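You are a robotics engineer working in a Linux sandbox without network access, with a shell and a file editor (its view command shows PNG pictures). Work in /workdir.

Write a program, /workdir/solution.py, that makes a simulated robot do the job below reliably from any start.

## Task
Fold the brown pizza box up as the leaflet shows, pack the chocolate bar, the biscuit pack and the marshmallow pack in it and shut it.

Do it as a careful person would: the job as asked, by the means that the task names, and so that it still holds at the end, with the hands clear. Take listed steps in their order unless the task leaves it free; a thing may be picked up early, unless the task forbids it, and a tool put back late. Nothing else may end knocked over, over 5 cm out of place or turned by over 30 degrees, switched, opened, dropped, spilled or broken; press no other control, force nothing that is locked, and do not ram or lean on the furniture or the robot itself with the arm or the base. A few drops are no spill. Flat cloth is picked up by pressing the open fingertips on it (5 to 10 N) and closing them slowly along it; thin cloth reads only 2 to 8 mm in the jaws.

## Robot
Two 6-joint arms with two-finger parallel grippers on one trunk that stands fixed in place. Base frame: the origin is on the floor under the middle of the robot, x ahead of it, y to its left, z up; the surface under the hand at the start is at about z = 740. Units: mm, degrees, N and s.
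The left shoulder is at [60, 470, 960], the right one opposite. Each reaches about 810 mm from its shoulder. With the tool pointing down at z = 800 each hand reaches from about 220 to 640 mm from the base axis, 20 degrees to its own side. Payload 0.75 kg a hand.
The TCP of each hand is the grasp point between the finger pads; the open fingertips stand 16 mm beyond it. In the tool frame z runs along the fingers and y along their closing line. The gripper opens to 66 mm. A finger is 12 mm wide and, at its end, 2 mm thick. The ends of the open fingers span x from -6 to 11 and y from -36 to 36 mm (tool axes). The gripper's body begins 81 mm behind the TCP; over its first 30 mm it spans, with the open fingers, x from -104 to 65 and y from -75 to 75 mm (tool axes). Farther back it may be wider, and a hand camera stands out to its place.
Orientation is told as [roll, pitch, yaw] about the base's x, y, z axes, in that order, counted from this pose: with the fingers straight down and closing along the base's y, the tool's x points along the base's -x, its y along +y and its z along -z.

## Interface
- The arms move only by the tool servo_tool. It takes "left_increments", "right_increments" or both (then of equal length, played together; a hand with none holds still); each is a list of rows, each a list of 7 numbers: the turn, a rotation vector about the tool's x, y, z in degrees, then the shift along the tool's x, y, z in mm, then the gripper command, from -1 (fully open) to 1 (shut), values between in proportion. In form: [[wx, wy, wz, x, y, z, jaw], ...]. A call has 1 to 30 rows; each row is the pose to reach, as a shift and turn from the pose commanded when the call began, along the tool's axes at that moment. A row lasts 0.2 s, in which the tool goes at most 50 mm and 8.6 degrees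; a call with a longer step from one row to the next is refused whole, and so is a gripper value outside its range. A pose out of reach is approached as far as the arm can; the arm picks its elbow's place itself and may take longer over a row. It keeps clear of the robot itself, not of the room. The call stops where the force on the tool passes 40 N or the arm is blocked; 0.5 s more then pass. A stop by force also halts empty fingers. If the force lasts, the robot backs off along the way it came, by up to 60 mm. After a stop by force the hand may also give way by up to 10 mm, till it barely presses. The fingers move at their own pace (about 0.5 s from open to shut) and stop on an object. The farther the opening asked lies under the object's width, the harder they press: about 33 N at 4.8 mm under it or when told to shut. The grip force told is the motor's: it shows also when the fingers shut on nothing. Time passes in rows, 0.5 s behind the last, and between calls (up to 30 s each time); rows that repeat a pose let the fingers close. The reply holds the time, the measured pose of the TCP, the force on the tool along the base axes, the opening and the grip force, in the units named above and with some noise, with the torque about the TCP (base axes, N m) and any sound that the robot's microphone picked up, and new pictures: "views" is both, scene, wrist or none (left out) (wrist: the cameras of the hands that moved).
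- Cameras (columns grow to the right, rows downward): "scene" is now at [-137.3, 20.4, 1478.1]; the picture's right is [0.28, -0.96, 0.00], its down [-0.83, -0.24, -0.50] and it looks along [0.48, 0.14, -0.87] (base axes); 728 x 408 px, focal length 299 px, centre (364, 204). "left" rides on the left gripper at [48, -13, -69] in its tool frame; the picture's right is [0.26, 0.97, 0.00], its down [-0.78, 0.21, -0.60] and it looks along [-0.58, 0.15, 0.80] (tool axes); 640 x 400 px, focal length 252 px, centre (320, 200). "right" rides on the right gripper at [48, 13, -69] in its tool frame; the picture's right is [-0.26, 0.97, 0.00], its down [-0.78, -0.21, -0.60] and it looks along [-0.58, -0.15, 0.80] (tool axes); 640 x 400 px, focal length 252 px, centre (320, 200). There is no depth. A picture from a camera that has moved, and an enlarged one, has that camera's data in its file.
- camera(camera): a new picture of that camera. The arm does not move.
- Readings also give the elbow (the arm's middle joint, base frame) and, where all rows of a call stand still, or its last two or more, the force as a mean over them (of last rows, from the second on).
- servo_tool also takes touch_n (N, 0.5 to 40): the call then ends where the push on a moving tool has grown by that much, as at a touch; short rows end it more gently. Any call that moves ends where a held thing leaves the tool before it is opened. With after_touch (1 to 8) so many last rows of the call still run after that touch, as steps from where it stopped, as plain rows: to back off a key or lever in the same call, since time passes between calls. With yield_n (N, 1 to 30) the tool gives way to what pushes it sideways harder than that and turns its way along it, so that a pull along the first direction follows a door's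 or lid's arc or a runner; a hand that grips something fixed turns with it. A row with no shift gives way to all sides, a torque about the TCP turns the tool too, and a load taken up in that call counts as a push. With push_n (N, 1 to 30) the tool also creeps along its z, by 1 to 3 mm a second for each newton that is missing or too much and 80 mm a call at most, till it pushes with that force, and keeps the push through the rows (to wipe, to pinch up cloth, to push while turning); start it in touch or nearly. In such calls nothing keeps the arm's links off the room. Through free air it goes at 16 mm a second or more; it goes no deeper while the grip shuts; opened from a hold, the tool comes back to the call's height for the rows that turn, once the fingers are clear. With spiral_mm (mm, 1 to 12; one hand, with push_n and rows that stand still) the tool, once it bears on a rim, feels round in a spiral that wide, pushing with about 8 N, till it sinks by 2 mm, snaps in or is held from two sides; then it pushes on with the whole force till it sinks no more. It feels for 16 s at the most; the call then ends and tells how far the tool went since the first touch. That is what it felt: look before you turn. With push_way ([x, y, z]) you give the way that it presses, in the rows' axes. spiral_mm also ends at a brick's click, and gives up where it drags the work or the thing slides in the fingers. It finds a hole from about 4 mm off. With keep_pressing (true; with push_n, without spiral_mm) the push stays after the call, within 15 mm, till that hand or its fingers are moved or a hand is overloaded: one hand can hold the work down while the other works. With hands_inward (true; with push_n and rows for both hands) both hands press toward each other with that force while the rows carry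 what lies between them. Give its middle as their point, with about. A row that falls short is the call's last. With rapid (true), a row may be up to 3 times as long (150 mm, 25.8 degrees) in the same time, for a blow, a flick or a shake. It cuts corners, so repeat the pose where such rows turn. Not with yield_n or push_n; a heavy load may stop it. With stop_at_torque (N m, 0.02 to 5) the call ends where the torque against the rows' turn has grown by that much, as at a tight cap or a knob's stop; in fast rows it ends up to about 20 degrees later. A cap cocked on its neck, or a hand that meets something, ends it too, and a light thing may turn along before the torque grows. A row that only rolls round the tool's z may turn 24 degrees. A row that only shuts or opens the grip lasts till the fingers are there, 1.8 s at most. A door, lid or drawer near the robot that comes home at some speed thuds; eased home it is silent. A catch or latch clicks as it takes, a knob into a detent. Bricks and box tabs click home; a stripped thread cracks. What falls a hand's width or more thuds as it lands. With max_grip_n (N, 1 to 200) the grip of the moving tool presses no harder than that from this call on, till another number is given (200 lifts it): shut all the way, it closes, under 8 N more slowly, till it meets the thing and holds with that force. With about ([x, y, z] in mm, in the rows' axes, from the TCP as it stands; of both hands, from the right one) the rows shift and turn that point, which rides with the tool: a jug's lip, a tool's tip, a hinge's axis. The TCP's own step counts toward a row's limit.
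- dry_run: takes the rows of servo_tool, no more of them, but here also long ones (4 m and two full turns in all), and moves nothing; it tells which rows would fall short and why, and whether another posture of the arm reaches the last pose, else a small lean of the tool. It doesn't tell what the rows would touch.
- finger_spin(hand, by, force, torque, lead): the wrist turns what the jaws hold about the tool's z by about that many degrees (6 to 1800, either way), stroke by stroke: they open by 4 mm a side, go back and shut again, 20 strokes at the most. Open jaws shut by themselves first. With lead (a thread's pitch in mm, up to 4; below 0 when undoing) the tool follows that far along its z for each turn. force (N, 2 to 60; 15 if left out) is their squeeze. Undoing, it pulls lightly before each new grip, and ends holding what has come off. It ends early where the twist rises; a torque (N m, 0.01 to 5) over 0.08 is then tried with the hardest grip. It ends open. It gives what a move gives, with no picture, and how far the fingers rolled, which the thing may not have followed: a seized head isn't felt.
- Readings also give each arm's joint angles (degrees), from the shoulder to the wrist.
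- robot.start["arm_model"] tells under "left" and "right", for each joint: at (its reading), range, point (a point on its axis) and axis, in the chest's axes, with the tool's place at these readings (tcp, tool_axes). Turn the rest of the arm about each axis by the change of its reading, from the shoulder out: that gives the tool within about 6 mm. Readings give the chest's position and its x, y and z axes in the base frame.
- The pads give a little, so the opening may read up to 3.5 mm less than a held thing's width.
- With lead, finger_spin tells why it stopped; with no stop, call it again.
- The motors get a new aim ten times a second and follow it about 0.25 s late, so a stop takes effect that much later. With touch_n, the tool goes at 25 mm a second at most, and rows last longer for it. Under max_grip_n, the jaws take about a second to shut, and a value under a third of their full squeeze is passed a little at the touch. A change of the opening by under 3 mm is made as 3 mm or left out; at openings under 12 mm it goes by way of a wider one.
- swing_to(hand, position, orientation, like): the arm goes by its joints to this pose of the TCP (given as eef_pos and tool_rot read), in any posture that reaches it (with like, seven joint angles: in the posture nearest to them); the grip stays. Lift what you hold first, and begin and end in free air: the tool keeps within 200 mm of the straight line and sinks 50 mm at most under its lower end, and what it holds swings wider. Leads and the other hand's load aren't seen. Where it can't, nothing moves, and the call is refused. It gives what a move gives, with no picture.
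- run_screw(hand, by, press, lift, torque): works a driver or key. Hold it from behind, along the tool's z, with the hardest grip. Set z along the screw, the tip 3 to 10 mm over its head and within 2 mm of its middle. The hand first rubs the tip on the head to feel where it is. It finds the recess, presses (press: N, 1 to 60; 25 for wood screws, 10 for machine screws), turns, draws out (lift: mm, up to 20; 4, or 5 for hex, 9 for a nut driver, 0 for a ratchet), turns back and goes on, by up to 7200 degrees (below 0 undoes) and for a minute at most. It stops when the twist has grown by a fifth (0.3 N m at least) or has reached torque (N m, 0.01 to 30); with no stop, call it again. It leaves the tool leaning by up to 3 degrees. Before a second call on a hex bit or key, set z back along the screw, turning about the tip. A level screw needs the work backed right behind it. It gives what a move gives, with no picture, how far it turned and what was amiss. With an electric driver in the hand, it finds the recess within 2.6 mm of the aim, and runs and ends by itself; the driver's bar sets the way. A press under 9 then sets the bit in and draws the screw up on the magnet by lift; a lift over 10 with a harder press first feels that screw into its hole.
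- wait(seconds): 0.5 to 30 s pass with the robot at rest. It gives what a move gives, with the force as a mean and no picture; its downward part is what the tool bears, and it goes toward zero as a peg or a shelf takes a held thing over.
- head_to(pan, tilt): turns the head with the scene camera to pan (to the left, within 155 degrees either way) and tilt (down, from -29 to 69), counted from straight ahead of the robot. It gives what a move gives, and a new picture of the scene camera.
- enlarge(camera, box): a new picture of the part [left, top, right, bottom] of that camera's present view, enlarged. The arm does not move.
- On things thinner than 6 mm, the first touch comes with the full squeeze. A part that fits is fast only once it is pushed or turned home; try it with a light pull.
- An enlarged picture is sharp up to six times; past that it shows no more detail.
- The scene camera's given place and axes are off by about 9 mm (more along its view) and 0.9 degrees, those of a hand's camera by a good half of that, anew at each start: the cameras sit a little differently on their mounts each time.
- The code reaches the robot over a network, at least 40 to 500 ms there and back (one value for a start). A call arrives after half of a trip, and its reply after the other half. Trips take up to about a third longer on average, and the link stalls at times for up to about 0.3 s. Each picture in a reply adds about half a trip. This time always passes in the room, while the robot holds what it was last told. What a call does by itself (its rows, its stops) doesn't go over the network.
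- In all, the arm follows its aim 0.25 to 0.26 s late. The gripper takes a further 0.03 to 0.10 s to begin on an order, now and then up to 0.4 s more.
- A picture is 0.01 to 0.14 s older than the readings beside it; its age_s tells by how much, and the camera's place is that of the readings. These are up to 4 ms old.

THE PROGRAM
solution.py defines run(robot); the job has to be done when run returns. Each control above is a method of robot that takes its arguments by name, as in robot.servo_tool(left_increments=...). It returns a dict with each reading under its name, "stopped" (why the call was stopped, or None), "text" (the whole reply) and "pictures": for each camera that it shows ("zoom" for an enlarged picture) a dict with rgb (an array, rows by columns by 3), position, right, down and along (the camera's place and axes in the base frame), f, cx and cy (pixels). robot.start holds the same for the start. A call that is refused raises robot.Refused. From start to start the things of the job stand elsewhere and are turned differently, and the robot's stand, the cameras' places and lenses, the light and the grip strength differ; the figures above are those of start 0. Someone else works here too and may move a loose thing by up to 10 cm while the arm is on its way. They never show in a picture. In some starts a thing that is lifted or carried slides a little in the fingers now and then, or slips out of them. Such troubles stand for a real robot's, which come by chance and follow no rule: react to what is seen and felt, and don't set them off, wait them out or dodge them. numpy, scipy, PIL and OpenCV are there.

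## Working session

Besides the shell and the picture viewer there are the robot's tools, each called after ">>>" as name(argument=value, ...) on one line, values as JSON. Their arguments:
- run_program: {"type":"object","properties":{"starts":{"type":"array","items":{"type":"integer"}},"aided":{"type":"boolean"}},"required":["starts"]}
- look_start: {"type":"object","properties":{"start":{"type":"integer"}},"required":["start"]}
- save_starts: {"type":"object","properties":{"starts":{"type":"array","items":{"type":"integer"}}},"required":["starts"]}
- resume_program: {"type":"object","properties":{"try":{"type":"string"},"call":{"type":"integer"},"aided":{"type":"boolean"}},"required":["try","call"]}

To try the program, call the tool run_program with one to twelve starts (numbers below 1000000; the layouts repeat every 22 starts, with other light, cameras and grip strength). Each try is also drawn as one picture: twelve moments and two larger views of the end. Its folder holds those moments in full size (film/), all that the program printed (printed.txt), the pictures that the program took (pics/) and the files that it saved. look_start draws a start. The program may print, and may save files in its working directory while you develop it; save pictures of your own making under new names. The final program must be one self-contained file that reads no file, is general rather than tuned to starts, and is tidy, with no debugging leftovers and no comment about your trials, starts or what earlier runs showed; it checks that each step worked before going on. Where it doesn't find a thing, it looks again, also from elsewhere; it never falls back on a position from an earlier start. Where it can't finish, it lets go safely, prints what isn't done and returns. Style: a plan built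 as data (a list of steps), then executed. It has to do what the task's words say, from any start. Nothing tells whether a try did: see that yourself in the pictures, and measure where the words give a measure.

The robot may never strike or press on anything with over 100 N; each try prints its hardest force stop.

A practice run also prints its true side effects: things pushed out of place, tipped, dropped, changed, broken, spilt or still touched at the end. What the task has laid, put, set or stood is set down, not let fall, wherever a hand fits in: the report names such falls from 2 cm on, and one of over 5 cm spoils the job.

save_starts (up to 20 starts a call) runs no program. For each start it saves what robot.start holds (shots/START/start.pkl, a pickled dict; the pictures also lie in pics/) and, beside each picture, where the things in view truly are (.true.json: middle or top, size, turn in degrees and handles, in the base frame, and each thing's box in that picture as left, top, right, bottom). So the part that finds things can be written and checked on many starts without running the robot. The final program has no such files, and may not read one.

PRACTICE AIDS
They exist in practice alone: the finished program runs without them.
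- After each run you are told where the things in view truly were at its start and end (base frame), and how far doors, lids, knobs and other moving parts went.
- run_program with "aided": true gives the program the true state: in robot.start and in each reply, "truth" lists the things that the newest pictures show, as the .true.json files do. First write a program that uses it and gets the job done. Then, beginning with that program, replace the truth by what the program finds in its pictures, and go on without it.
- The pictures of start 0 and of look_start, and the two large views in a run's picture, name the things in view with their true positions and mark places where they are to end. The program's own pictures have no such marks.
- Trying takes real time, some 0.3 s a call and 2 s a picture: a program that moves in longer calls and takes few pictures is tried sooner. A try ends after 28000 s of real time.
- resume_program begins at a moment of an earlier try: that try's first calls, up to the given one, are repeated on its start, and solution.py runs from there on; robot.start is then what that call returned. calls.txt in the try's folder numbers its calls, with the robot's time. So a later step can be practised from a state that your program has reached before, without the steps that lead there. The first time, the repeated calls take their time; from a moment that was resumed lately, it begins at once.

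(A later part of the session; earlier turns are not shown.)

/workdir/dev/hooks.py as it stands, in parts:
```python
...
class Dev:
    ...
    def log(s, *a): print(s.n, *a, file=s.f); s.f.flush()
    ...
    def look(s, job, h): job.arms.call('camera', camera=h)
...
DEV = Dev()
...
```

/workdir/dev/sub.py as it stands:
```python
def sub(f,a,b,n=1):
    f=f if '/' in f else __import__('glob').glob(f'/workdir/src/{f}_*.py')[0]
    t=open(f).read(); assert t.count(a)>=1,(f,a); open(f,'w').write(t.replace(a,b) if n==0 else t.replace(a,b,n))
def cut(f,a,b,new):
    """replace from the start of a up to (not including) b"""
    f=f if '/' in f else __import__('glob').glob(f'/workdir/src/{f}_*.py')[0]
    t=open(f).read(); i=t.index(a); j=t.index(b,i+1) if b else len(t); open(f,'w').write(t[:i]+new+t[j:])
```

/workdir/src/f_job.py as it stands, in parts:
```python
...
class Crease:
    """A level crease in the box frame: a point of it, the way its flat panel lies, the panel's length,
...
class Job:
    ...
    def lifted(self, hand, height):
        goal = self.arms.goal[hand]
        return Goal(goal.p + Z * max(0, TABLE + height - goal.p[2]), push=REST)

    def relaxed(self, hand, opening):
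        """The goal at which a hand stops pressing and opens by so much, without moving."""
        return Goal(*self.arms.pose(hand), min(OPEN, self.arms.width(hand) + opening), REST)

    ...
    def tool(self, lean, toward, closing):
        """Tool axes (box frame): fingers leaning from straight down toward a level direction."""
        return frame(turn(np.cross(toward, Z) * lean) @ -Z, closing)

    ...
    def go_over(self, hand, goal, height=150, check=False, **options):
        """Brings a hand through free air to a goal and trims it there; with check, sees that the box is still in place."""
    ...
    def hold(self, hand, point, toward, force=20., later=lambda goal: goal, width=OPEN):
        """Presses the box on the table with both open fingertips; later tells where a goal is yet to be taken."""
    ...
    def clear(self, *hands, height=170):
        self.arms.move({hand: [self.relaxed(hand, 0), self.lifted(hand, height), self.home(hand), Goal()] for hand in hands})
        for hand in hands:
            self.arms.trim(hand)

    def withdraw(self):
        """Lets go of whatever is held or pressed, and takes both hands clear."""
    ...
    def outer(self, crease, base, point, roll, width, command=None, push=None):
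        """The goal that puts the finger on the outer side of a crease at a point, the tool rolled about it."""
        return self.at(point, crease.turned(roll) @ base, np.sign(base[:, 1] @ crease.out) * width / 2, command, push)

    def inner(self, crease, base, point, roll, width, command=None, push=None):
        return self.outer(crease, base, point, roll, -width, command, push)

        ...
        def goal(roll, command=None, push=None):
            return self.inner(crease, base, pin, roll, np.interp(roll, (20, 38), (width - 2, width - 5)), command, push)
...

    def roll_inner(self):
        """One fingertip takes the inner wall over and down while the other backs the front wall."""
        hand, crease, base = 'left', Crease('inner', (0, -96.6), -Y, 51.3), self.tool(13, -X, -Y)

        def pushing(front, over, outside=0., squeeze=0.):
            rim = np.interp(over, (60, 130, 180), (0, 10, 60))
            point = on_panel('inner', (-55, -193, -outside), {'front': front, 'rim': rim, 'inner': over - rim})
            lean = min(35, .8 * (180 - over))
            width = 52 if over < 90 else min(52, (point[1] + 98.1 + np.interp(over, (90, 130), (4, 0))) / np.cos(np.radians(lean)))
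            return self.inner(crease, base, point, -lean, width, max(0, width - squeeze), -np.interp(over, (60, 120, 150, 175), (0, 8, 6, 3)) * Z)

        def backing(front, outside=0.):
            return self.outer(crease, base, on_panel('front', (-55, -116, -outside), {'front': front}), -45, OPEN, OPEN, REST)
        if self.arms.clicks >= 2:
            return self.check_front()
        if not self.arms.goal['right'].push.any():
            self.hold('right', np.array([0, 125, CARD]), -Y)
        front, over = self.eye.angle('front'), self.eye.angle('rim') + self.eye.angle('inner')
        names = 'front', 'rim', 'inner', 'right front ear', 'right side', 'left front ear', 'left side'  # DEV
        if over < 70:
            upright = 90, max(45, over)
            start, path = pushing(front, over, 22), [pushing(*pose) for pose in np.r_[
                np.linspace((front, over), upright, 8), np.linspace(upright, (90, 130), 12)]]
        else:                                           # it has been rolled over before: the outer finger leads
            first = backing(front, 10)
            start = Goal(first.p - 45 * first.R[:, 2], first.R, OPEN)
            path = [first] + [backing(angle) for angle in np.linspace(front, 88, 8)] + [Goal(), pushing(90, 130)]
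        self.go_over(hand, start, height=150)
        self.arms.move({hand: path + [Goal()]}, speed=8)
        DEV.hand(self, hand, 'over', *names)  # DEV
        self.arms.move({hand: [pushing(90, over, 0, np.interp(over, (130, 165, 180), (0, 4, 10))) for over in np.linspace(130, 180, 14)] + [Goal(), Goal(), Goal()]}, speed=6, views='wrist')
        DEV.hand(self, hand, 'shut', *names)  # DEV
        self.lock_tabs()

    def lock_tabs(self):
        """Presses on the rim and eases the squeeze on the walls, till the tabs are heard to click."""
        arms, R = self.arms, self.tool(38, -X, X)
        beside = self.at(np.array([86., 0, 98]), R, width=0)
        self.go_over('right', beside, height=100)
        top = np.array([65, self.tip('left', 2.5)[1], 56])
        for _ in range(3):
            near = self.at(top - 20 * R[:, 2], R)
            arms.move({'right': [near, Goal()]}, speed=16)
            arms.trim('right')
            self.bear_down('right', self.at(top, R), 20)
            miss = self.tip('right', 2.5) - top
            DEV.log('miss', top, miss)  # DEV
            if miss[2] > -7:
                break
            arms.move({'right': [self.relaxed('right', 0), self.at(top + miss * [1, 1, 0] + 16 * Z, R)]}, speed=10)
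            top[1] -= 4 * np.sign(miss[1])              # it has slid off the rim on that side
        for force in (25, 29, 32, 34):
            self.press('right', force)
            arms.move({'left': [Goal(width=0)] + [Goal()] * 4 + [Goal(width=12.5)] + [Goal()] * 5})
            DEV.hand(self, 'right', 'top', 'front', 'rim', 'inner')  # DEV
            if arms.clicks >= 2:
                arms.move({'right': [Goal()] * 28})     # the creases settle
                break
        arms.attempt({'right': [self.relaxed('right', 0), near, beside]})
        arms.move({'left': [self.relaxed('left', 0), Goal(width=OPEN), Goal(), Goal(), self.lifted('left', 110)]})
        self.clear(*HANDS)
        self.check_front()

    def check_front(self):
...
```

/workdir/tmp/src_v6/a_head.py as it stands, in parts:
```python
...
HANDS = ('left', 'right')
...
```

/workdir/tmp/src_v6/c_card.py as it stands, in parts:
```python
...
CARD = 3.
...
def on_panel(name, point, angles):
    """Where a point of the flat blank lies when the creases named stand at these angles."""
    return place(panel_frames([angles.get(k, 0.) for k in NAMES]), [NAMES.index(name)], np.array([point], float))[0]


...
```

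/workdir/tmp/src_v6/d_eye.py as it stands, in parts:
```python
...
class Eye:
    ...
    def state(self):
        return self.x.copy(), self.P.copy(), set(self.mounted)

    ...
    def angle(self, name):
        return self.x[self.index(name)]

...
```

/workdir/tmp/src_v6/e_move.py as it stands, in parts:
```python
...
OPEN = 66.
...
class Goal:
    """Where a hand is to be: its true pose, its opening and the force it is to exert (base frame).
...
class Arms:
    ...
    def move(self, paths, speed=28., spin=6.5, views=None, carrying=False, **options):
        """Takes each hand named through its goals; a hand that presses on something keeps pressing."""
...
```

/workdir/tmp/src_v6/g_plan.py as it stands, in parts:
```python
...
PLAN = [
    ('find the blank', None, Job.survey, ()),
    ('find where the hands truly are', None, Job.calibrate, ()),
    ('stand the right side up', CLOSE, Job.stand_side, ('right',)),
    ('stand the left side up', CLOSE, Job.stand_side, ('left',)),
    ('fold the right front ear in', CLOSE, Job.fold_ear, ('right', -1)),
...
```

```bash
cd /workdir; cat src/d_eye.py; sed -n 712,724p src/f_job.py
```

```text
# --------------------------------------------------------------------------------------------- seeing

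BROWN, GREY = (.16, -.27), (0, .02)                     # the card and the robot's plate: logs of red and blue over green


class View:
    """A picture with its camera's data (a hand camera's in the tool frame) and the readings of the arms."""

    def __init__(self, camera, picture, reply, gains):
        self.camera, self.rgb = camera, np.asarray(picture['rgb'])
        self.size = np.array(self.rgb.shape[1::-1])
        self.f, self.centre = picture['f'], np.array([picture['cx'], picture['cy']]) - .5
        self.p = np.array(picture['position'], float)
        self.C = Rotation.from_matrix(np.c_[picture['right'], picture['down'], picture['along']]).as_matrix()
        self.q = {hand: joints_of(hand, *read_pose(reply, hand)) for hand in HANDS}
        self.widths = {hand: reply[hand + '_grip_width'] for hand in HANDS}
        self.open = camera in HANDS and self.widths[camera] > 65.3
        if camera in HANDS:
            p, R = read_pose(reply, camera)
            self.p, self.C = R.T @ (self.p - p), R.T @ self.C
        self.hidden = np.zeros(2 * self.size[::-1], np.uint8)
        self.develop(gains)

    def develop(self, gains):
        self.smooth = cv2.GaussianBlur(np.float32(self.rgb * gains), (0, 0), .8) + 6
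        red, self.green, blue = cv2.split(self.smooth)
        self.redness, self.blueness = np.log(red / self.green), np.log(blue / self.green)
        self.brown = 2 * red - self.green - blue
        self.tone = np.clip(np.minimum(self.redness, -.04 - self.blueness) / .08, -1, 1)    # 1 on card, -1 off it

    def project(self, pose, points):
        d = (points - pose[0]) @ pose[1]
        return self.centre + self.f * d[..., :2] / np.maximum(d[..., 2:], 1)

    def normals(self, pose, points, ways):
        uv = self.project(pose, points)
        n = (self.project(pose, points + .2 * ways) - uv)[:, ::-1] * [1, -1]
        return uv, n / (np.linalg.norm(n, axis=1)[:, None] + 1e-9)

    @staticmethod
    def sample(image, uv):
        uv = np.float32(uv)
        return cv2.remap(image, uv[..., 0], uv[..., 1], cv2.INTER_LINEAR)

    def profiles(self, image, uv, n, steps):
        line = uv[:, None] + n[:, None] * steps[:, None]
        return np.mean([self.sample(image, line + o * n[:, None, ::-1] * [1, -1]) for o in (-1.5, 0, 1.5)], 0)

    def silhouette(self, pose, hulls):
        """Convex pieces as this camera should see them, drawn at twice the picture's size."""
        mask = np.zeros(2 * self.size[::-1], np.uint8)
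        for Q in hulls:
            depth = (Q - pose[0]) @ pose[1][:, 2] - 20
            a, b = np.nonzero((depth[:, None] > 0) & (depth <= 0))
            Q = np.vstack([Q[depth > 0], Q[a] + (Q[b] - Q[a]) * (depth[a] / (depth[a] - depth[b]))[:, None]])
            if len(Q) > 2:
                cv2.fillConvexPoly(mask, cv2.convexHull(np.int32(self.project(pose, Q) * 8 + 2)), 1, shift=2)
        return mask

    def card_edges(self, pose, frames, reach):
        """Matches the outline of the blank with steps from card to table: samples, normals, places found."""
        mask, points = self.silhouette(pose, card_hulls(frames)), place(frames, EDGE_PANEL, EDGE_POINT)
        uv, n = self.normals(pose, points, place(frames, EDGE_PANEL, EDGE_POINT + EDGE_WAY) - points)

        def covered(d, mask=mask):
            at = np.clip(np.round((uv + n * d) * 2 + .5), 0, 2 * self.size - 1).astype(int)
            return mask[at[:, 1], at[:, 0]] > 0
        n *= np.where(covered(3), -1, 1)[:, None]
        seen = np.nonzero(((points - pose[0]) @ pose[1][:, 2] > 30) & (uv > 6).all(1) & (uv < self.size - 7).all(1)
                          & covered(-2) & ~(covered(1) | covered(3) | covered(5) | covered(0, self.hidden)))[0]
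        uv, n, self.expected = uv[seen], n[seen], len(seen)
        if not len(seen):
            return seen, n, uv
        steps = np.arange(-reach - 4, reach + 4.1, .5)
        tone = self.profiles(self.tone, uv, n, steps)
        total, k, rows = np.cumsum(tone, 1), np.arange(8, len(steps) - 8), np.arange(len(seen))
        score = np.minimum(total[:, k - 1] - total[:, k - 8], total[:, k] - total[:, k + 7]) / 7
        score *= (tone[:, k] > 0) & (tone[:, k + 1] <= 0)
        best = np.argmax((score > .2) * (1.5 - abs(steps[k]) / reach + .3 * score), 1)
        uv = uv + n * steps[k[best], None]
        fall = -np.diff(self.profiles(self.brown, uv, n, np.arange(-4, 3.1, .5)))
        fall = np.maximum(fall - .4 * fall.max(1)[:, None], 0) + 1e-6
        uv += n * (fall @ np.arange(-3.75, 3, .5) / fall.sum(1))[:, None]
        found = (score[rows, best] > .2) & (self.sample(self.hidden, 2 * uv[None])[0] == 0)
        return seen[found], n[found], uv[found]

    def finger_normals(self, mount):
        uv, n = self.normals(mount, FINGER_POINT, FINGER_WAY)
        return uv, n * np.sign(((uv - self.project(mount, FINGER_INSIDE)) * n).sum(1))[:, None]

    def finger_edges(self, mount, reach=4):
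        uv, n = self.finger_normals(mount)
        steps = np.arange(-reach - 1, reach + 1.1, .25)
        light = self.profiles(self.green, uv, n, steps)
        rise = light[:, 8:] - light[:, :-8]
        weight = np.maximum(rise - .6 * rise.max(1)[:, None], 0)
        shift = (weight * steps[4:-4]).sum(1) / (weight.sum(1) + 1e-9)
        found = np.nonzero(rise.max(1) > 25)[0]
        return found, n[found], (uv + n * shift[:, None])[found]

    def find_fingers(self):
        """The shift of the camera on its mount at which the open fingertips are where the picture has them."""
        n = self.finger_normals((self.p, self.C))[1]
        grid = np.stack(np.meshgrid(*[np.arange(-r, r + .1) for r in (12, 11, 18)]), -1).reshape(-1, 1, 3)
        uv = self.project((self.p, self.C), FINGER_POINT - grid)
        light = np.log(self.green)
        contrast = np.clip(self.sample(light, uv + 2.5 * n) - self.sample(light, uv - 2.5 * n), -.6, .6)
        return grid[contrast.mean(1).argmax(), 0]


class Eye:
    """One running estimate, with its covariance, of all that the pictures tell.

    It holds the scene camera's error, each arm's joint offsets and camera mount, the pose of the box
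    and the angle of each crease.
    """
    ERROR = {'scene': np.arange(0, 6), 'left': np.arange(6, 18), 'right': np.arange(18, 30)}
    BOX, ANGLES = np.arange(30, 33), np.arange(33, 33 + len(NAMES))

    def __init__(self):
        arm = [1.2, .7, .7, 2, 2, 2, 4, 4, 7, .4, .4, .4]
        spread = np.array([6, 6, 12, .7, .7, .7] + 2 * arm + [.01] * (3 + len(NAMES)))
        self.x, self.P = np.zeros(len(spread)), np.diag(spread ** 2)
        self.mounted, self.limp, self.gains = set(), set(), {camera: np.ones(3) for camera in self.ERROR}
        self.carried = []

    def see(self, camera, picture, reply):
        return View(camera, picture, reply, self.gains[camera])

    def balance(self, view, hulls, colour):
        """Takes the colour cast out of a camera's pictures, by a thing whose colour is known."""
        light = np.log(view.rgb[view.silhouette(self.camera(view), hulls)[::2, ::2] > 0] + 1.)
        if len(light) > 500:
            self.gains[view.camera] = np.exp([colour[0], 0, colour[1]] - np.median(light - light[:, 1:2], 0))
            view.develop(self.gains[view.camera])

    def state(self):
        return self.x.copy(), self.P.copy(), set(self.mounted)

    def restore(self, state):
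        self.x, self.P, self.mounted = (part.copy() for part in state)

    def offsets(self, hand):
        return self.x[self.ERROR[hand][:6]]

    def box(self, x=None):
        cx, cy, yaw = (self.x if x is None else x)[self.BOX]
        return np.array([cx, cy, TABLE]), turn(Z * yaw)

    def box_hulls(self):
        origin, B = self.box()
        return [hull @ B.T + origin for hull in card_hulls(panel_frames(self.x[self.ANGLES]))]

    def index(self, name):
        return self.ANGLES[NAMES.index(name)]

    def angle(self, name):
        return self.x[self.index(name)]

    def doubt(self, name):
        return self.P[self.index(name), self.index(name)] ** .5

    def expect(self, name, angle, spread):
        self.forget([self.index(name)], [angle], [spread])

    def forget(self, indices, values, spreads):
        self.x[indices], self.P[indices], self.P[:, indices] = values, 0, 0
        self.P[indices, indices] = np.square(spreads)

    def loosen(self, shift, yaw):
        """Allows for the box, and the panels that hang in the air, having moved."""
        self.P[self.BOX, self.BOX] += np.square([shift, shift, yaw])
        for name in self.limp:
            self.P[self.index(name), self.index(name)] += 25

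    def slacken(self, hand):
        """Allows for an arm's joint offsets having changed with its posture."""
        joints = self.ERROR[hand][:6]
        self.P[joints, joints] += np.square([.15, .15, .15, .4, .4, .4])

    def mount(self, view, x):
        e = x[self.ERROR[view.camera]]
        return view.p + e[6:9], turn(e[9:]) @ view.C

    def camera(self, view, x=None):
        """Where the camera of a view truly is, in the base frame."""
        x = self.x if x is None else x
        e = x[self.ERROR[view.camera]]
        if view.camera == 'scene':
            return view.p + view.C @ e[:3], view.C @ turn(e[3:])
        (p, R), (pm, C) = chain(view.camera, view.q[view.camera] + e[:6])[:2], self.mount(view, x)
        return p + R @ pm, R @ C

    def scene(self, view, x):
        """The camera in the box frame and the panels' frames; x ends with this picture's own small error."""
        (p, C), (origin, B) = self.camera(view, x), self.box(x)
        return (B.T @ (p + x[-6:-3] - origin), B.T @ turn(x[-3:]) @ C), panel_frames(x[self.ANGLES])

    def hide_arms(self, view):
        hulls = [hull for hand in HANDS for k, hull in enumerate(arm_hulls(hand, view.q[hand] + self.offsets(hand), view.widths[hand]))
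                 if hand != view.camera or k < 2] + [PLATE_HULL] + self.carried
        view.hidden = cv2.dilate(view.silhouette(self.camera(view), hulls), np.ones((17, 17)))

    def update(self, view, reaches=(14, 8, 4, 3)):
        """Fits the estimate to a picture; gives the share of the box's outline that matches."""
        if view.open and view.camera not in self.mounted:
            self.forget(self.ERROR[view.camera][6:9], view.find_fingers(), [2, 2, 3])
            self.mounted.add(view.camera)
        self.hide_arms(view)
        own = np.array([.3] * 3 + [.1] * 3) * (1 if view.camera in HANDS else .1)
        prior = np.r_[self.x, np.zeros(6)]
        known = np.diag(np.r_[self.x * 0, own ** -2])
        known[:-6, :-6] = np.linalg.inv(self.P)
        x, free = prior.copy(), np.r_[self.ERROR[view.camera], self.BOX, self.ANGLES, -6:0]
        for reach in reaches:
            seen, normal, goal = view.card_edges(*self.scene(view, x), reach)
            tips = view.finger_edges(self.mount(view, x)) if view.open else None

            def misses(x):
                pose, frames = self.scene(view, x)
                miss = ((view.project(pose, place(frames, EDGE_PANEL[seen], EDGE_POINT[seen])) - goal) * normal).sum(1)
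                if tips:
                    uv = view.project(self.mount(view, x), FINGER_POINT[tips[0]])
                    miss = np.r_[miss, ((uv - tips[2]) * tips[1]).sum(1)]
                return miss
            start, first = x, misses(x)
            J = np.zeros((len(first), len(x)))
            for i in free:
                J[:, i] = (misses(x + .01 * np.eye(len(x))[i]) - first) / .01
            for scale in np.geomspace(reach / 2, max(reach / 6, .7), 5):
                miss = first + J @ (x - start)
                weight = (1 + (miss / scale) ** 2) ** -2 / (6.3 * scale)
                A = known + J.T @ (J * weight[:, None])
                x = x - np.linalg.solve(A, J.T @ (weight * miss) + known @ (x - prior))
        self.x, self.P = x[:-6], np.linalg.inv(A)[:-6, :-6]
        share = (abs(miss[:len(seen)]) < 1.5).sum() / max(10, view.expected)
        self.share = share  # DEV
        self.last = view, x, goal, miss[:len(seen)]  # DEV
        return share

    def calibrate(self, views):
        """Fits pictures from the two hands in turn, three times over; gives their shares, a column for each hand."""
        spread = self.P.copy()
        for k, view in enumerate(views):
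            if k < 2:
                self.balance(view, self.box_hulls(), BROWN)
            view.develop(self.gains[view.camera])
            self.update(view, (14, 8, 4, 3) if k > 1 else (36, 24, 14, 8, 4, 3))
        for order in (-1, 1):
            self.P = spread.copy()
            shares = [self.update(view) for view in views[::order]]
        return np.reshape(shares, (-1, 2))

    def flutes(self, view, name, angles):
        """The angle, among these, at which the panel's cut edge shows its flutes best; None if it shows at none."""
        ends = np.c_[CUT_EDGES[name], [CARD / 2] * 2]
        points = np.linspace(*ends, int(np.linalg.norm(ends[1] - ends[0])))
        light, x, ripple = np.log(view.smooth.sum(2)), np.r_[self.x, np.zeros(6)], []
        for x[self.index(name)] in angles:
            pose, frames = self.scene(view, x)
            uv = view.project(pose, place(frames, [NAMES.index(name)] * len(points), points))[None]
            line, seen = view.sample(light, uv)[0], view.sample(view.hidden, 2 * uv)[0] == 0
            swing = np.minimum(abs(line - cv2.blur(line, (1, 9))[:, 0]), .2)
            ripple.append((swing * seen).sum() / max(seen.sum(), 20))
        ripple = np.array(ripple)
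        weight = np.maximum(ripple - .6 * ripple.max(), 0) * (abs(angles - angles[ripple.argmax()]) < 8)
        self.ripple = ripple  # DEV
        if ripple.max() > max(.055, 4 * np.median(ripple)):
            return weight @ angles / weight.sum()

    def overlap(self, view, x):
        """How much of the box's outline, as it should be seen, is filled with card."""
        pose, frames = self.scene(view, np.r_[x, np.zeros(6)])
        return (view.tone * (view.silhouette(pose, card_hulls(frames)) > view.hidden)[::2, ::2]).sum()

    def search(self, view, names, shift):
        """Tries the box in many places and these creases at many angles, for a start from which a fit succeeds."""
        self.hide_arms(view)
        steps = [([self.index(name)], np.arange(*SWING.get(name, (-5, 125)), 5.)[:, None], 0) for name in names]
        if {'back', 'lid'} <= set(names):
            steps.insert(0, ([self.index('back'), self.index('lid')], np.mgrid[0:91:10, -10:91:10].reshape(2, -1).T, 0))
        steps += [([i], np.linspace(-span, span, 13)[:, None], 1) for i, span in zip(self.BOX, (shift, shift, shift / 4))]
        for _ in range(3):
            for i, values, relative in steps:
                tries = np.tile(self.x, (len(values) + 1, 1))
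                tries[1:, i] = values + relative * self.x[i]
                self.x = max(tries, key=lambda x: self.overlap(view, x) - view.f / 2400 * abs(x[i] - self.x[i]).sum())
        for name in names:
            self.expect(name, self.angle(name), max(5, self.doubt(name)))

    def table_map(self, view, image, height=0., cell=4.):
        """A picture laid on the table: rows along the base's x from 100, columns along y from -600."""
        x, y = np.meshgrid(np.arange(100, 900, cell), np.arange(-600, 600, cell), indexing='ij')
        return view.sample(image, view.project(self.camera(view), np.dstack([x, y, x * 0 + TABLE + height])))

    def find_box(self, view, turns):
        """Seeks the box all over the table, folded as it is thought to be and turned by these angles; gives the fit, up to 1."""
        self.hide_arms(view)
        card = (view.redness > 0) & (view.redness < .33) & (view.blueness < -.1) & (view.blueness > -.55)
        seen = self.table_map(view, np.float32((card * 1. - (view.redness < -.1)) * (view.hidden[::2, ::2] == 0)), CARD)
        lens, hulls = self.camera(view)[0] - self.box()[0] - CARD * Z, card_hulls(panel_frames(self.x[self.ANGLES]))
        best = (-np.inf,)
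        for yaw in self.x[self.BOX[2]] + turns:
            shape = np.zeros((201, 201), np.uint8)
            for hull in hulls:
                rays = hull @ turn(Z * yaw).T - CARD * Z - lens
                shadow = lens[:2] - rays[:, :2] * lens[2] / rays[:, 2:]
                cv2.fillConvexPoly(shape, cv2.convexHull(np.int32(np.round(shadow[:, ::-1] / 4 + 100))), 1)
            kernel = np.float32(2. * shape - cv2.dilate(shape, np.ones((9, 9))))
            score = cv2.filter2D(seen, -1, kernel, borderType=cv2.BORDER_CONSTANT) / abs(kernel).sum()
            row, column = np.unravel_index(score.argmax(), score.shape)
            best = max(best, (score.max(), 100 + 4 * row, -600 + 4 * column, yaw))
        self.forget(self.BOX, best[1:], [20, 20, 4])
        return best[0]

    def pack_colour(self, view, name, inside=False):
        """For each pixel on the table or inside the tray: 1 if it has the colour of that pack, -1 if that of the ground, else 0."""
        self.hide_arms(view)
        red, blue = view.redness - BROWN[0], view.blueness - BROWN[1]
        (low, high), (origin, B) = PACKS[name][1], self.box()
        if inside:
            ground = abs(blue - red) < .1
            shown = view.silhouette(self.camera(view), [block((-89, -89, 54), (89, 89, 54)) @ B.T + origin]) > 0
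        else:
            ground = (red < -.14) & (red + blue < 0)
            shown = cv2.dilate(view.silhouette(self.camera(view), self.box_hulls()), np.ones((7, 7))) == 0
        colour = np.where(ground, -1, (low < blue - red) & (blue - red < high) & (red > -.12))
        return np.float32(colour * (shown > view.hidden)[::2, ::2])

    def seek_pack(self, view, name, inside=False):
        """The place that is most like that pack: x, y, yaw."""
        seen, best = self.table_map(view, self.pack_colour(view, name, inside), 12), (-np.inf,)
        grid = np.dstack(np.mgrid[-24:25, -24:25]) * 4.
        for yaw in range(0, 180, 6):
            beyond = (abs(grid @ turn(Z * yaw)[:2, :2]) - np.array(PACKS[name][0][:2]) / 2).max(2)
            within, around = beyond < 0, (beyond > 10) & (beyond < 26)
            score = cv2.filter2D(seen, -1, np.float32(2 * within / within.sum() - around / around.sum()), borderType=cv2.BORDER_CONSTANT)
            row, column = np.unravel_index(score.argmax(), score.shape)
            best = max(best, (score.max(), 100 + 4 * row, -600 + 4 * column, yaw))
        return np.array(best[1:], float)

    def fit_pack(self, view, name, pose=None, inside=False):
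        """Shifts a pack's outline till it covers most of its colour; gives the pose and how well it fits, up to 1."""
        colour, camera = self.pack_colour(view, name, inside), self.camera(view)
        pose = self.seek_pack(view, name, inside) if pose is None else pose

        def cover(pose):
            mask = (view.silhouette(camera, [pack_hull(name, pose, CARD * inside)]) > view.hidden)[::2, ::2]
            return colour[mask].sum(), mask.sum()
        for step in (12, 8, 5, 3, 3, 2, 1, 1, .5):
            for way in (turn(Z * pose[2]) * [1, 1, .7]).T:
                pose = max((pose + k * step * way for k in (0, -1, 1)), key=lambda pose: cover(pose)[0])
        return pose, cover(pose)[0] / max(cover(pose)[1], 250)
            if DEV.fake: return DEV.pack(name)  # DEV
            pose, fit = self.eye.fit_pack(self.overview, name)
            DEV.log('pack', name, pose, round(fit, 2), DEV.pack(name))  # DEV
            if fit > .45:
                return pose
        raise Failed(f'the {name} is not to be seen')

    def close_look(self, name, pose):
        """The pose of a pack in the picture that the last move brought from the left hand."""
        if DEV.fake: return pose  # DEV
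        near, fit = self.eye.fit_pack(self.eye.see('left', self.arms.reply['pictures']['left'], self.arms.reply), name, pose)
        DEV.log('near', near, round(fit, 2), DEV.pack(name)); DEV.keep(self, 'left', self.arms.reply['pictures']['left'], {})  # DEV
        if fit < .6 or np.linalg.norm(near - pose) > 22:
```

```bash
cd /workdir; cat build.py dev/x86.py dev/all.py; cat S L; ls dev; ls runs | tail -20; cat dev/sub.py
```

```text
"""python3 build.py EXPERIMENT.py [RUNDIR K]   |   python3 build.py final"""
import sys,glob,base64,pickle,re,py_compile
parts=[open(f).read() for f in sorted(glob.glob('/workdir/src/[a-f]_*.py'))]
if sys.argv[1]=='final':
    t=''.join(parts)+open('/workdir/src/g_plan.py').read()
    t=''.join(l for l in t.splitlines(True) if not l.rstrip().endswith('# DEV'))
else:
    res=None
    if len(sys.argv)>2:
        d=glob.glob(f'/workdir/runs/{sys.argv[2]}*')[0]; k=-1 if sys.argv[3][0]=='s' else int(sys.argv[3]); raw=open(f'{d}/ck{k:02d}.pkl' if k>=0 else f'{d}/{sys.argv[3]}.pkl','rb').read()
        D=pickle.loads(raw); D['n']=int(sys.argv[4]) if len(sys.argv)>4 else D['n']; res=(k,base64.b64encode(pickle.dumps(D)).decode()); print('resume',d.split('/')[-1],'call',D['n'])
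    t=''.join(parts)+open('/workdir/src/g_plan.py').read()+'\n'+open('/workdir/dev/hooks.py').read()+f'RESUME = {res!r}\n'+open(sys.argv[1]).read()+'\n'+open('/workdir/dev/run.py').read()
open('/workdir/solution.py','w').write(t); py_compile.compile('/workdir/solution.py',doraise=True)
def abandon(job):
    job.withdraw()
    try: job.check_front()
    except Failed as e: DEV.log(e)
    DEV.state(job)
def nudge(job):
    job.eye.x[Eye.BOX[2]]+=0
PLAN[:] = [('abandon', None, abandon, ())] + PLAN[9:]

#!/bin/bash
# short log: S RUNDIRPREFIX [regex] [cols]
for d in /workdir/runs/$1*; do echo "# ${d##*/}"; cat $d/log.txt | grep -E "${2:-TROUBLE|STOP|GAVE|END|gauge|sought|poor|heard}" | sed 's/  */ /g; s/\[ /[/g' | cut -c1-${3:-170}; done
#!/bin/bash
# L RUN FROM TO [cols]
grep -v "stops so far" /workdir/runs/$1*/log.txt | awk -v a=$2 -v b=$3 '$1>=a && $1<=b' | sed 's/  */ /g; s/\[ /[/g; s/<run_path>.//' | cut -c1-${4:-180}
all.py
body.py
cal1.py
cal2.py
cal3.py
e1.py
e10.py
e11.py
e12.py
e13.py
e14.py
e15.py
e2.py
e3.py
e4.py
e5.py
e6.py
e7.py
e8.py
e9.py
fake.py
fake2.py
hooks.py
ident.py
kin.py
lib0.py
lib1.py
m.py
model.py
mont.py
off.py
packs.py
pry.py
run.py
sub.py
t.py
t1.py
trace.py
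tuck.py
vis0.py
x1.py
x2.py
x3.py
x4.py
x5.py
x6.py
x7.py
x75.py
x77.py
x78.py
x8.py
x85.py
x86.py
x9.py
080_start49
080_start50
080_start56
080_start57
080_start61
080_start64
084_start35
084_start37
084_start41
084_start45
084_start46
084_start50
084_start56
084_start60
084_start62
084_start64
084_start66
084_start73
085_start35
086_start35
def sub(f,a,b,n=1):
    f=f if '/' in f else __import__('glob').glob(f'/workdir/src/{f}_*.py')[0]
    t=open(f).read(); assert t.count(a)>=1,(f,a); open(f,'w').write(t.replace(a,b) if n==0 else t.replace(a,b,n))
def cut(f,a,b,new):
    """replace from the start of a up to (not including) b"""
    f=f if '/' in f else __import__('glob').glob(f'/workdir/src/{f}_*.py')[0]
    t=open(f).read(); i=t.index(a); j=t.index(b,i+1) if b else len(t); open(f,'w').write(t[:i]+new+t[j:])
```

```bash
cd /workdir; cat dev/hooks.py dev/run.py; ./L 086 0 99999 200 | head -60; ls runs/086_start35 runs/086_start35/pics | head -80
```

```text
import pickle, traceback, base64
np.set_printoptions(precision=1, suppress=True, linewidth=220)
SHORT = {'front wall': 'front', 'wall top': 'rim', 'inner wall': 'inner', 'back wall': 'back', 'right lid wing': 'right wing', 'left lid wing': 'left wing', 'lid flap': 'flap', 'front flap': 'flap', 'tuck flap': 'flap'}
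def abbr(k): return ''.join(w[0] for w in k.split()) if ' ' in k else k
class Dev:
    def __init__(s): s.done = set(); s.n = 0; s.things = {}; s.f = open('log.txt', 'w'); s.fake = s.torque = False; s.reply = None
    def called(s, r):
        s.n += 1; t = r.get('truth')
        for x in (t['things'] if isinstance(t, dict) else t) if t else []:
            k = x['name'].replace('brown pizza box ', ''); s.things[SHORT.get(k, k)] = x
        heard = [l[:200] for l in r.get('text', '').split('\n') if l.strip() and not re.match(r'(time_s|left_|right_|chest|head pan|(left|right) joints allow|stopped|stops so far)', l)] if 'left_eef_pos' in r else []
        if heard: s.log('   TEXT', heard)
        if r.get('stopped'): s.log('   STOP', r['stopped'][:120])
    def log(s, *a): print(s.n, *a, file=s.f); s.f.flush()
    def true(s, k): return s.things['brown pizza box']['tilt'] if k == 'floor' and s.things else s.things[k]['now'] if k in s.things else np.nan
    def state(s, job, tag=''):
        e = job.eye; b = s.things.get('brown pizza box')
        s.log(tag, 'box', e.x[e.BOX], round(getattr(e, 'share', 0), 2), *([b['centre'], b['yaw'] % 360, b['tilt']] if b else []), ' '.join(f'{abbr(k)} {e.angle(k):.0f}~{e.doubt(k):.0f}/{s.true(k):.0f}' for k in NAMES if (abs(e.angle(k)) > 1 or abs(s.true(k)) > 1) and not abs(e.angle(k) - 90) + abs(s.true(k) - 90) < 3))
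    def hand(s, job, h, tag='', *panels):
        o, B = job.eye.box(); p, R = job.arms.pose(h); w = job.arms.width(h); g = job.arms.goal[h]
        s.log(tag, h[0], *[np.int32(np.round(B.T @ (p + R @ [low_corner(B.T @ R), k * w / 2, TIP_Z] - o))) for k in (-1, 1)], 'F', np.int32(B.T @ job.arms.force(h)), *(['T', np.int32(100 * B.T @ job.arms.torque(h))] if s.torque else []), 'w', w, 'g', job.arms.reply[h + '_grasp_force'], *[f'{abbr(k)} {s.true(k):.1f}' for k in panels]); s.save(job, f's{s.n:03d}')
    def trouble(s, job):
        e = traceback.format_exc(); s.log('TROUBLE', ' '.join(re.findall(r'line \d+, in (\w+)', e)), e.strip().split('\n')[-1][:200]); [s.hand(job, h, 'exc') for h in HANDS]; s.state(job)
    def keep(s, job, camera, picture, options):
        pic = dict(picture, rgb=cv2.imencode('.png', np.asarray(picture['rgb']))[1])
        pickle.dump(dict(camera=camera, picture=pic, reply={k: v for k, v in job.arms.reply.items() if k not in ('pictures', 'truth')}, options=options, things=s.things,
                         eye={a: b for a, b in vars(job.eye).items() if a != 'last'}), open(f'v{s.n:03d}_{camera}.pkl', 'wb'))
    def pack(s, k): t = s.things.get(k); return np.array([*t['centre'][:2], t['yaw']]) if t else None
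    def packed(s, name):
        s.done.add(name); t = s.things.get(name); b = s.things.get('brown pizza box')
        if t and b: s.log('packed', turn(-Z * b['yaw']) @ (np.array(t['centre']) - b['centre']), wrap(t['yaw'] - b['yaw']), t.get('tilt'))
    def look(s, job, h): job.arms.call('camera', camera=h)
    def draw(s, job):
        if s.fake: return
        view, x, goal, miss = job.eye.last; im = np.uint8(255 * (view.rgb / 255.) ** .7).copy(); pose, fr = job.eye.scene(view, x); im[view.hidden[::2, ::2] > 0, 2] |= 64
        for i, P in OUTLINES:
            Q = np.c_[P, np.full(len(P), 1.5)] @ fr[0][i].T + fr[1][i]
            if ((Q - pose[0]) @ pose[1][:, 2] > 10).all(): cv2.polylines(im, [np.int32(view.project(pose, Q) * 4)], True, (255, 0, 255), 1, cv2.LINE_AA, 2)
        for u, m in zip(goal, miss): cv2.circle(im, tuple(np.int32(u + .5).tolist()), 1, (255, 255, 0) if abs(m) < 1.5 else (255, 0, 0), -1)
        cv2.imwrite(f'fit{s.n:03d}_{view.camera}.jpg', im[:, :, ::-1])
    def save(s, job, k):
        if s.fake: return
        d = dict(n=s.n, things=s.things, eye={a: b for a, b in vars(job.eye).items() if a != 'last'}, goal={h: vars(g) for h, g in job.arms.goal.items()}, arms={a: getattr(job.arms, a) for a in ('sent', 'q', 'way')},
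                 job={a: b for a, b in vars(job).items() if a not in ('eye', 'arms') and not isinstance(b, View)})
        pickle.dump(d, open(f'ck{k:02d}.pkl' if isinstance(k, int) else k + '.pkl', 'wb'))
    def load(s, job, blob):
        d = pickle.loads(base64.b64decode(blob)); s.n = d['n']; s.things = d['things']; vars(job.eye).update(d['eye']); job.eye.gains.update({k:np.exp([BROWN[0]-v[0],0,BROWN[1]-v[1]]) for k,v in vars(job.eye).pop('card',{}).items()}); vars(job.arms).update(d['arms']); vars(job).update(d['job'])
        job.arms.goal = {h: Goal(**g) for h, g in d['goal'].items()}
DEV = Dev()
AID = False
def run(robot):
    DEV.fake = robot.fake_box if type(robot).__name__ == 'Fake' else False; DEV.n = -1; DEV.called(robot.start)
    job = Job(robot); first = 0
    if DEV.fake: DEV.things = robot.things
    if RESUME:
        first = RESUME[0] + 1; DEV.load(job, RESUME[1]); DEV.fake and type(robot).resume(robot, job); job.overview = job.view = job.eye.see('scene', job.arms.call('camera', camera='scene')['pictures']['scene'], job.arms.reply)
    try:
        for k, step in list(enumerate(PLAN))[first:]:
            DEV.step = k; DEV.log('==', k, step[0], 't', job.arms.reply['time_s'])
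            if not perform(robot, job, *step): DEV.log('GAVE UP'); break
            DEV.state(job, f'ck{k}'); DEV.save(job, k)
    except Exception:
        DEV.trouble(job); print('EXC', traceback.format_exc().strip().split('\n')[-1][:80])
    DEV.log('END t', job.arms.reply['time_s'])
344 == 0 abandon t 787.2
348 the tabs have not locked
348 box [411.8 -57. 179.9] 0.88 [414.0, -56.0, 742.0] 180.0 0 front 50~1/51 rim 33~5/28 inner 72~8/72 rbe 84~2/85 lbe 85~1/85
348 ck0 box [411.8 -57. 179.9] 0.88 [414.0, -56.0, 742.0] 180.0 0 front 50~1/51 rim 33~5/28 inner 72~8/72 rbe 84~2/85 lbe 85~1/85
348 == 1 roll the inner wall over and lock its tabs t 799.7
352 hold [0. -6.2 -7.9] r [34 128 1] [-32 127 1] F [-1 -1 18] w 65.8 g 0.1
354 over l [-63 -72 36] [-62 -108 10] F [-2 1 2] w 43.9 g 18.4 front 42.4 rim 12.4 inner 112.0 rfe 104.1 rs 90.2 lfe 90.0 ls 90.8
355 shut l [-60 -75 19] [-59 -119 18] F [4 -6 2] w 43.9 g 32.2 front 53.1 rim 21.6 inner 100.3 rfe 106.6 rs 90.2 lfe 90.0 ls 91.9
360 miss [65. -94.7 56. ] [3.9 -0.7 1.7]
362 top r [69 -95 57] [69 -95 57] F [0 -1 22] w 0.0 g 25.8 front 57.3 rim 23.3 inner 98.1
364 top r [70 -95 57] [70 -95 57] F [-2 -7 29] w 0.0 g 25.6 front 57.2 rim 23.4 inner 98.1
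365 top r [70 -95 57] [70 -95 57] F [-1 -6 30] w 0.0 g 25.7 front 57.2 rim 23.4 inner 98.1
367 top r [71 -95 57] [71 -95 57] F [-1 -6 32] w 0.0 g 25.4 front 57.2 rim 23.4 inner 98.1
371 TROUBLE perform roll_inner lock_tabs check_front Failed: the tabs have not locked
371 exc l [130 -406 239] [108 -468 239] F [-5 1 0] w 66.0 g 0.1
371 exc r [105 343 292] [105 343 292] F [-4 0 0] w 0.0 g 25.7
371 box [407.9 -59. 179. ] 0.76 [410.0, -58.0, 742.0] 179.0 0 front 49~1/51 rim 33~5/23 inner 72~8/72 rbe 84~2/86 lbe 85~1/85
378 hold [0. -6.2 -7.9] r [36 127 1] [-30 126 1] F [-4 -3 19] w 65.7 g 0.1
380 over l [-64 -71 38] [-63 -107 13] F [0 0 2] w 43.8 g 19.2 front 42.2 rim 10.9 inner 113.5 rfe 104.7 rs 91.0 lfe 90.0 ls 91.8
381 shut l [-62 -77 21] [-61 -121 22] F [4 -7 0] w 43.6 g 31.7 front 48.9 rim 23.2 inner 99.3 rfe 87.8 rs 91.0 lfe 90.0 ls 91.8
386 miss [65. -95.2 56. ] [6.8 -4.6 3.8]
388 top r [72 -100 59] [72 -100 59] F [-1 -6 24] w 0.0 g 22.5 front 58.1 rim 24.9 inner 94.6
390 top r [73 -99 58] [73 -99 58] F [-2 -7 27] w 0.0 g 23.1 front 57.4 rim 26.3 inner 94.6
392 top r [74 -99 58] [74 -99 58] F [0 -1 32] w 0.0 g 22.6 front 56.8 rim 26.9 inner 94.6
393 top r [74 -99 58] [74 -99 58] F [0 -2 33] w 0.0 g 22.7 front 56.5 rim 26.9 inner 94.6
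397 TROUBLE perform roll_inner lock_tabs check_front Failed: the tabs have not locked
397 exc l [139 -406 242] [119 -468 242] F [-4 1 1] w 65.7 g 0.1
397 exc r [94 344 290] [94 344 290] F [-4 -1 1] w 0.0 g 22.1
397 box [404.9 -61.6 177.3] 0.77 [407.0, -61.0, 742.0] 177.0 0 front 50~1/51 rim 33~5/25 inner 72~8/72 rbe 84~2/86 lbe 85~1/85
404 hold [0. -6.2 -7.9] r [33 127 1] [-32 126 1] F [0 -1 20] w 65.5 g 0.2
406 over l [-64 -72 39] [-63 -108 13] F [-1 -1 2] w 43.8 g 17.9 front 36.8 rim 12.5 inner 114.3 rfe 94.2 rs 90.4 lfe 90.0 ls 91.7
407 shut l [-63 -79 23] [-63 -122 22] F [2 -6 0] w 42.5 g 32.7 front 44.5 rim 23.2 inner 99.5 rfe 87.6 rs 90.4 lfe 90.0 ls 91.0
411 miss [65. -93.7 56. ] [7.9 -4.9 2.3]
413 top r [73 -98 58] [73 -98 58] F [0 -6 23] w 0.0 g 25.6 front 49.8 rim 29.4 inner 92.8
415 top r [73 -98 58] [73 -98 58] F [0 -9 27] w 0.0 g 26.1 front 49.7 rim 29.5 inner 92.7
417 top r [73 -98 58] [73 -98 58] F [0 -5 32] w 0.0 g 25.5 front 49.7 rim 29.6 inner 92.7
418 top r [73 -98 58] [73 -98 58] F [0 -6 32] w 0.0 g 25.9 front 49.7 rim 29.6 inner 92.7
422 TROUBLE perform roll_inner lock_tabs check_front Failed: the tabs have not locked
422 exc l [148 -414 243] [129 -477 242] F [-5 1 1] w 66.0 g 0.0
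422 exc r [93 336 286] [93 336 286] F [-4 -1 1] w 0.0 g 25.8
422 box [409.8 -70. 176.6] 0.79 [412.0, -69.0, 742.0] 177.0 0 front 47~1/50 rim 33~5/25 inner 72~8/72 rbe 84~2/86 lbe 85~1/85
423 GAVE UP
423 END t 1015.6
runs/086_start35:
calls.txt
ck00.pkl
film
film.png
fit348_scene.jpg
fit350_scene.jpg
fit371_scene.jpg
fit373_scene.jpg
fit375_scene.jpg
fit397_scene.jpg
fit399_scene.jpg
fit401_scene.jpg
fit422_scene.jpg
log.txt
pics
printed.txt
s352.pkl
s354.pkl
s355.pkl
s362.pkl
s364.pkl
s365.pkl
s367.pkl
s371.pkl
s378.pkl
s380.pkl
s381.pkl
s388.pkl
s390.pkl
s392.pkl
s393.pkl
s397.pkl
s404.pkl
s406.pkl
s407.pkl
s413.pkl
s415.pkl
s417.pkl
s418.pkl
s422.pkl
solution.py
v348_scene.pkl
v350_scene.pkl
v371_scene.pkl
v373_scene.pkl
v375_scene.pkl
v397_scene.pkl
v399_scene.pkl
v401_scene.pkl
v422_scene.pkl

runs/086_start35/pics:
392_left.json
392_left.png
392_right.json
392_right.png
393_scene.json
393_scene.png
397_zoom.json
397_zoom.png
399_zoom.json
399_zoom.png
404_left.json
404_left.png
404_right.json
404_right.png
421_zoom.json
421_zoom.png
423_zoom.json
423_zoom.png
426_zoom.json
426_zoom.png
432_left.json
432_left.png
432_right.json
432_right.png
449_zoom.json
449_zoom.png
451_zoom.json
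```

```bash
cd /workdir; cat > tmp/e.py <<'EOF'
import sys; sys.path.insert(0,'/workdir/dev')
from sub import *
cut('f','''    def roll_inner(self):''','''    def lock_tabs(self):''','''    def roll_inner(self):
        """One fingertip takes the inner wall over and down while the other backs the front wall."""
        hand, crease, base = 'left', Crease('inner', (0, -96.6), -Y, 51.3), self.tool(13, -X, -Y)
        front, over = self.eye.angle('front'), self.eye.angle('rim') + self.eye.angle('inner')
        fresh = over < 70

        def pushing(front, over, outside=0., squeeze=0.):
            rim = np.interp(over, (60, 130, 180), (0, 10, 60))
            point = on_panel('inner', (-55, -193, -outside), {'front': front, 'rim': rim, 'inner': over - rim})
            lean = min(35 if fresh else 20, .8 * (180 - over))
            width = 52 if over < 90 else min(52, (point[1] + 98.1 + np.interp(over, (90, 130), (4, 0))) / np.cos(np.radians(lean)))
            return self.inner(crease, base, point, -lean, width, max(0, width - squeeze), -np.interp(over, (60, 120, 150, 175), (0, 8, 6, 3)) * Z)

        def backing(front, lean, width=OPEN, outside=0., push=0.):
            return self.outer(crease, base, on_panel('front', (-55, -138, -outside), {'front': front}), -lean, width, width, push * Y)
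        if self.arms.clicks >= 2:
            return self.check_front()
        if not self.arms.goal['right'].push.any():
            self.hold('right', np.array([0, 125, CARD]), -Y)
        names = 'front', 'rim', 'inner', 'right front ear', 'right side', 'left front ear', 'left side'  # DEV
        if fresh:
            upright = 90, max(45, over)
            start, path = pushing(front, over, 22), np.r_[np.linspace((front, over), upright, 8), np.linspace(upright, (90, 130), 12)]
            self.go_over(hand, start, height=150)
        else:                                           # it has been rolled over before: the outer finger leads
            first, path = backing(front, 45, outside=10), np.linspace((90, 105), (90, 130), 6)
            self.go_over(hand, Goal(first.p - 45 * first.R[:, 2], first.R, OPEN), height=150)
            self.arms.move({hand: [first] + [backing(angle, lean, push=push) for angle, lean, push in np.linspace((front, 45, 0), (91, 30, 5), 8)]
                            + [Goal(), backing(91, 30, 45, push=5), Goal(), backing(91, 20, 45, push=4)]}, speed=8)
            DEV.look(self, hand); DEV.hand(self, hand, 'backed', *names)  # DEV
        self.arms.move({hand: [pushing(*pose) for pose in path] + [Goal()]}, speed=8)
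        DEV.hand(self, hand, 'over', *names)  # DEV
        self.arms.move({hand: [pushing(90, over, 0, np.interp(over, (130, 165, 180), (0, 4, 10))) for over in np.linspace(130, 180, 14)]
                        + [Goal()] * 3}, speed=6)
        DEV.look(self, hand); DEV.hand(self, hand, 'shut', *names)  # DEV
        if self.arms.width(hand) < 20:
            self.lock_tabs()
        self.arms.move({hand: [self.relaxed(hand, 0), Goal(width=OPEN), Goal(), Goal(), self.lifted(hand, 110)]})
        self.clear(*HANDS)
        self.check_front()

''')
sub('f','''        arms.move({'left': [self.relaxed('left', 0), Goal(width=OPEN), Goal(), Goal(), self.lifted('left', 110)]})
        self.clear(*HANDS)
        self.check_front()
''','')
EOF
python3 tmp/e.py; cat > dev/x86.py <<'EOF'
def abandon(job):
    job.withdraw()
    try: job.check_front()
    except Failed as e: DEV.log(e)
    DEV.state(job)
PLAN[:] = [('abandon', None, abandon, ())] + PLAN[9:10]
EOF
python3 build.py dev/x86.py 084_start35 s343; grep -h " shut l" runs/084*/log.txt | cut -c1-150
```

```text
resume 084_start35 call 343
343 shut l [-50 -86  19] [-50 -94  19] F [ 4 -3 -1] w 8.1 g 27.6 front 90.6 rim 57.7 inner 121.6 rfe 90.0 rs 87.9 lfe 90.0 ls 90.2
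261 shut l [-53 -87  19] [-53 -95  19] F [ 3 -3  0] w 8.0 g 28.5 front 90.6 rim 56.8 inner 122.4 rfe 90.0 rs 87.9 lfe 90.0 ls 91.2
301 shut l [-54 -85  22] [-54 -94  22] F [ 1 -1  0] w 9.0 g 25.1 front 90.6 rim 52.7 inner 124.4 rfe 90.0 rs 87.5 lfe 90.0 ls 90.4
270 shut l [-57 -84  23] [-57 -96  23] F [ 0 -1  1] w 11.5 g 24.6 front 90.7 rim 42.8 inner 128.6 rfe 90.1 rs 89.2 lfe 90.1 ls 91.1
290 shut l [-54 -86  19] [-54 -94  19] F [ 0  0 -1] w 8.1 g 29.1 front 90.6 rim 57.6 inner 121.7 rfe 90.0 rs 89.1 lfe 90.0 ls 90.6
286 shut l [-55 -86  20] [-55 -95  20] F [ 3 -2  0] w 9.0 g 15.5 front 90.6 rim 54.5 inner 123.1 rfe 90.0 rs 87.8 lfe 90.0 ls 90.2
305 shut l [-51 -86  17] [-51 -95  17] F [ 4 -5  0] w 8.1 g 29.1 front 90.6 rim 57.7 inner 121.6 rfe 90.0 rs 88.2 lfe 90.0 ls 90.3
273 shut l [-53 -86  18] [-53 -94  18] F [ 5 -3  0] w 8.0 g 31.3 front 90.6 rim 57.5 inner 121.9 rfe 90.0 rs 88.0 lfe 90.0 ls 90.2
276 shut l [-54 -88  17] [-54 -96  17] F [ 3 -3  0] w 7.9 g 29.3 front 90.6 rim 57.7 inner 121.7 rfe 90.0 rs 88.5 lfe 90.0 ls 90.4
498 shut l [-54 -86  19] [-54 -94  19] F [ 4 -3  0] w 7.9 g 29.3 front 90.6 rim 56.9 inner 122.3 rfe 90.0 rs 88.2 lfe 90.0 ls 90.3
306 shut l [-54 -87  19] [-54 -95  19] F [ 3 -1  0] w 8.3 g 22.9 front 90.6 rim 57.0 inner 122.2 rfe 90.0 rs 88.3 lfe 90.0 ls 90.3
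285 shut l [-54 -86  18] [-54 -94  18] F [ 3 -3  0] w 8.1 g 32.7 front 90.6 rim 57.7 inner 121.6 rfe 90.0 rs 89.5 lfe 90.0 ls 90.5
```

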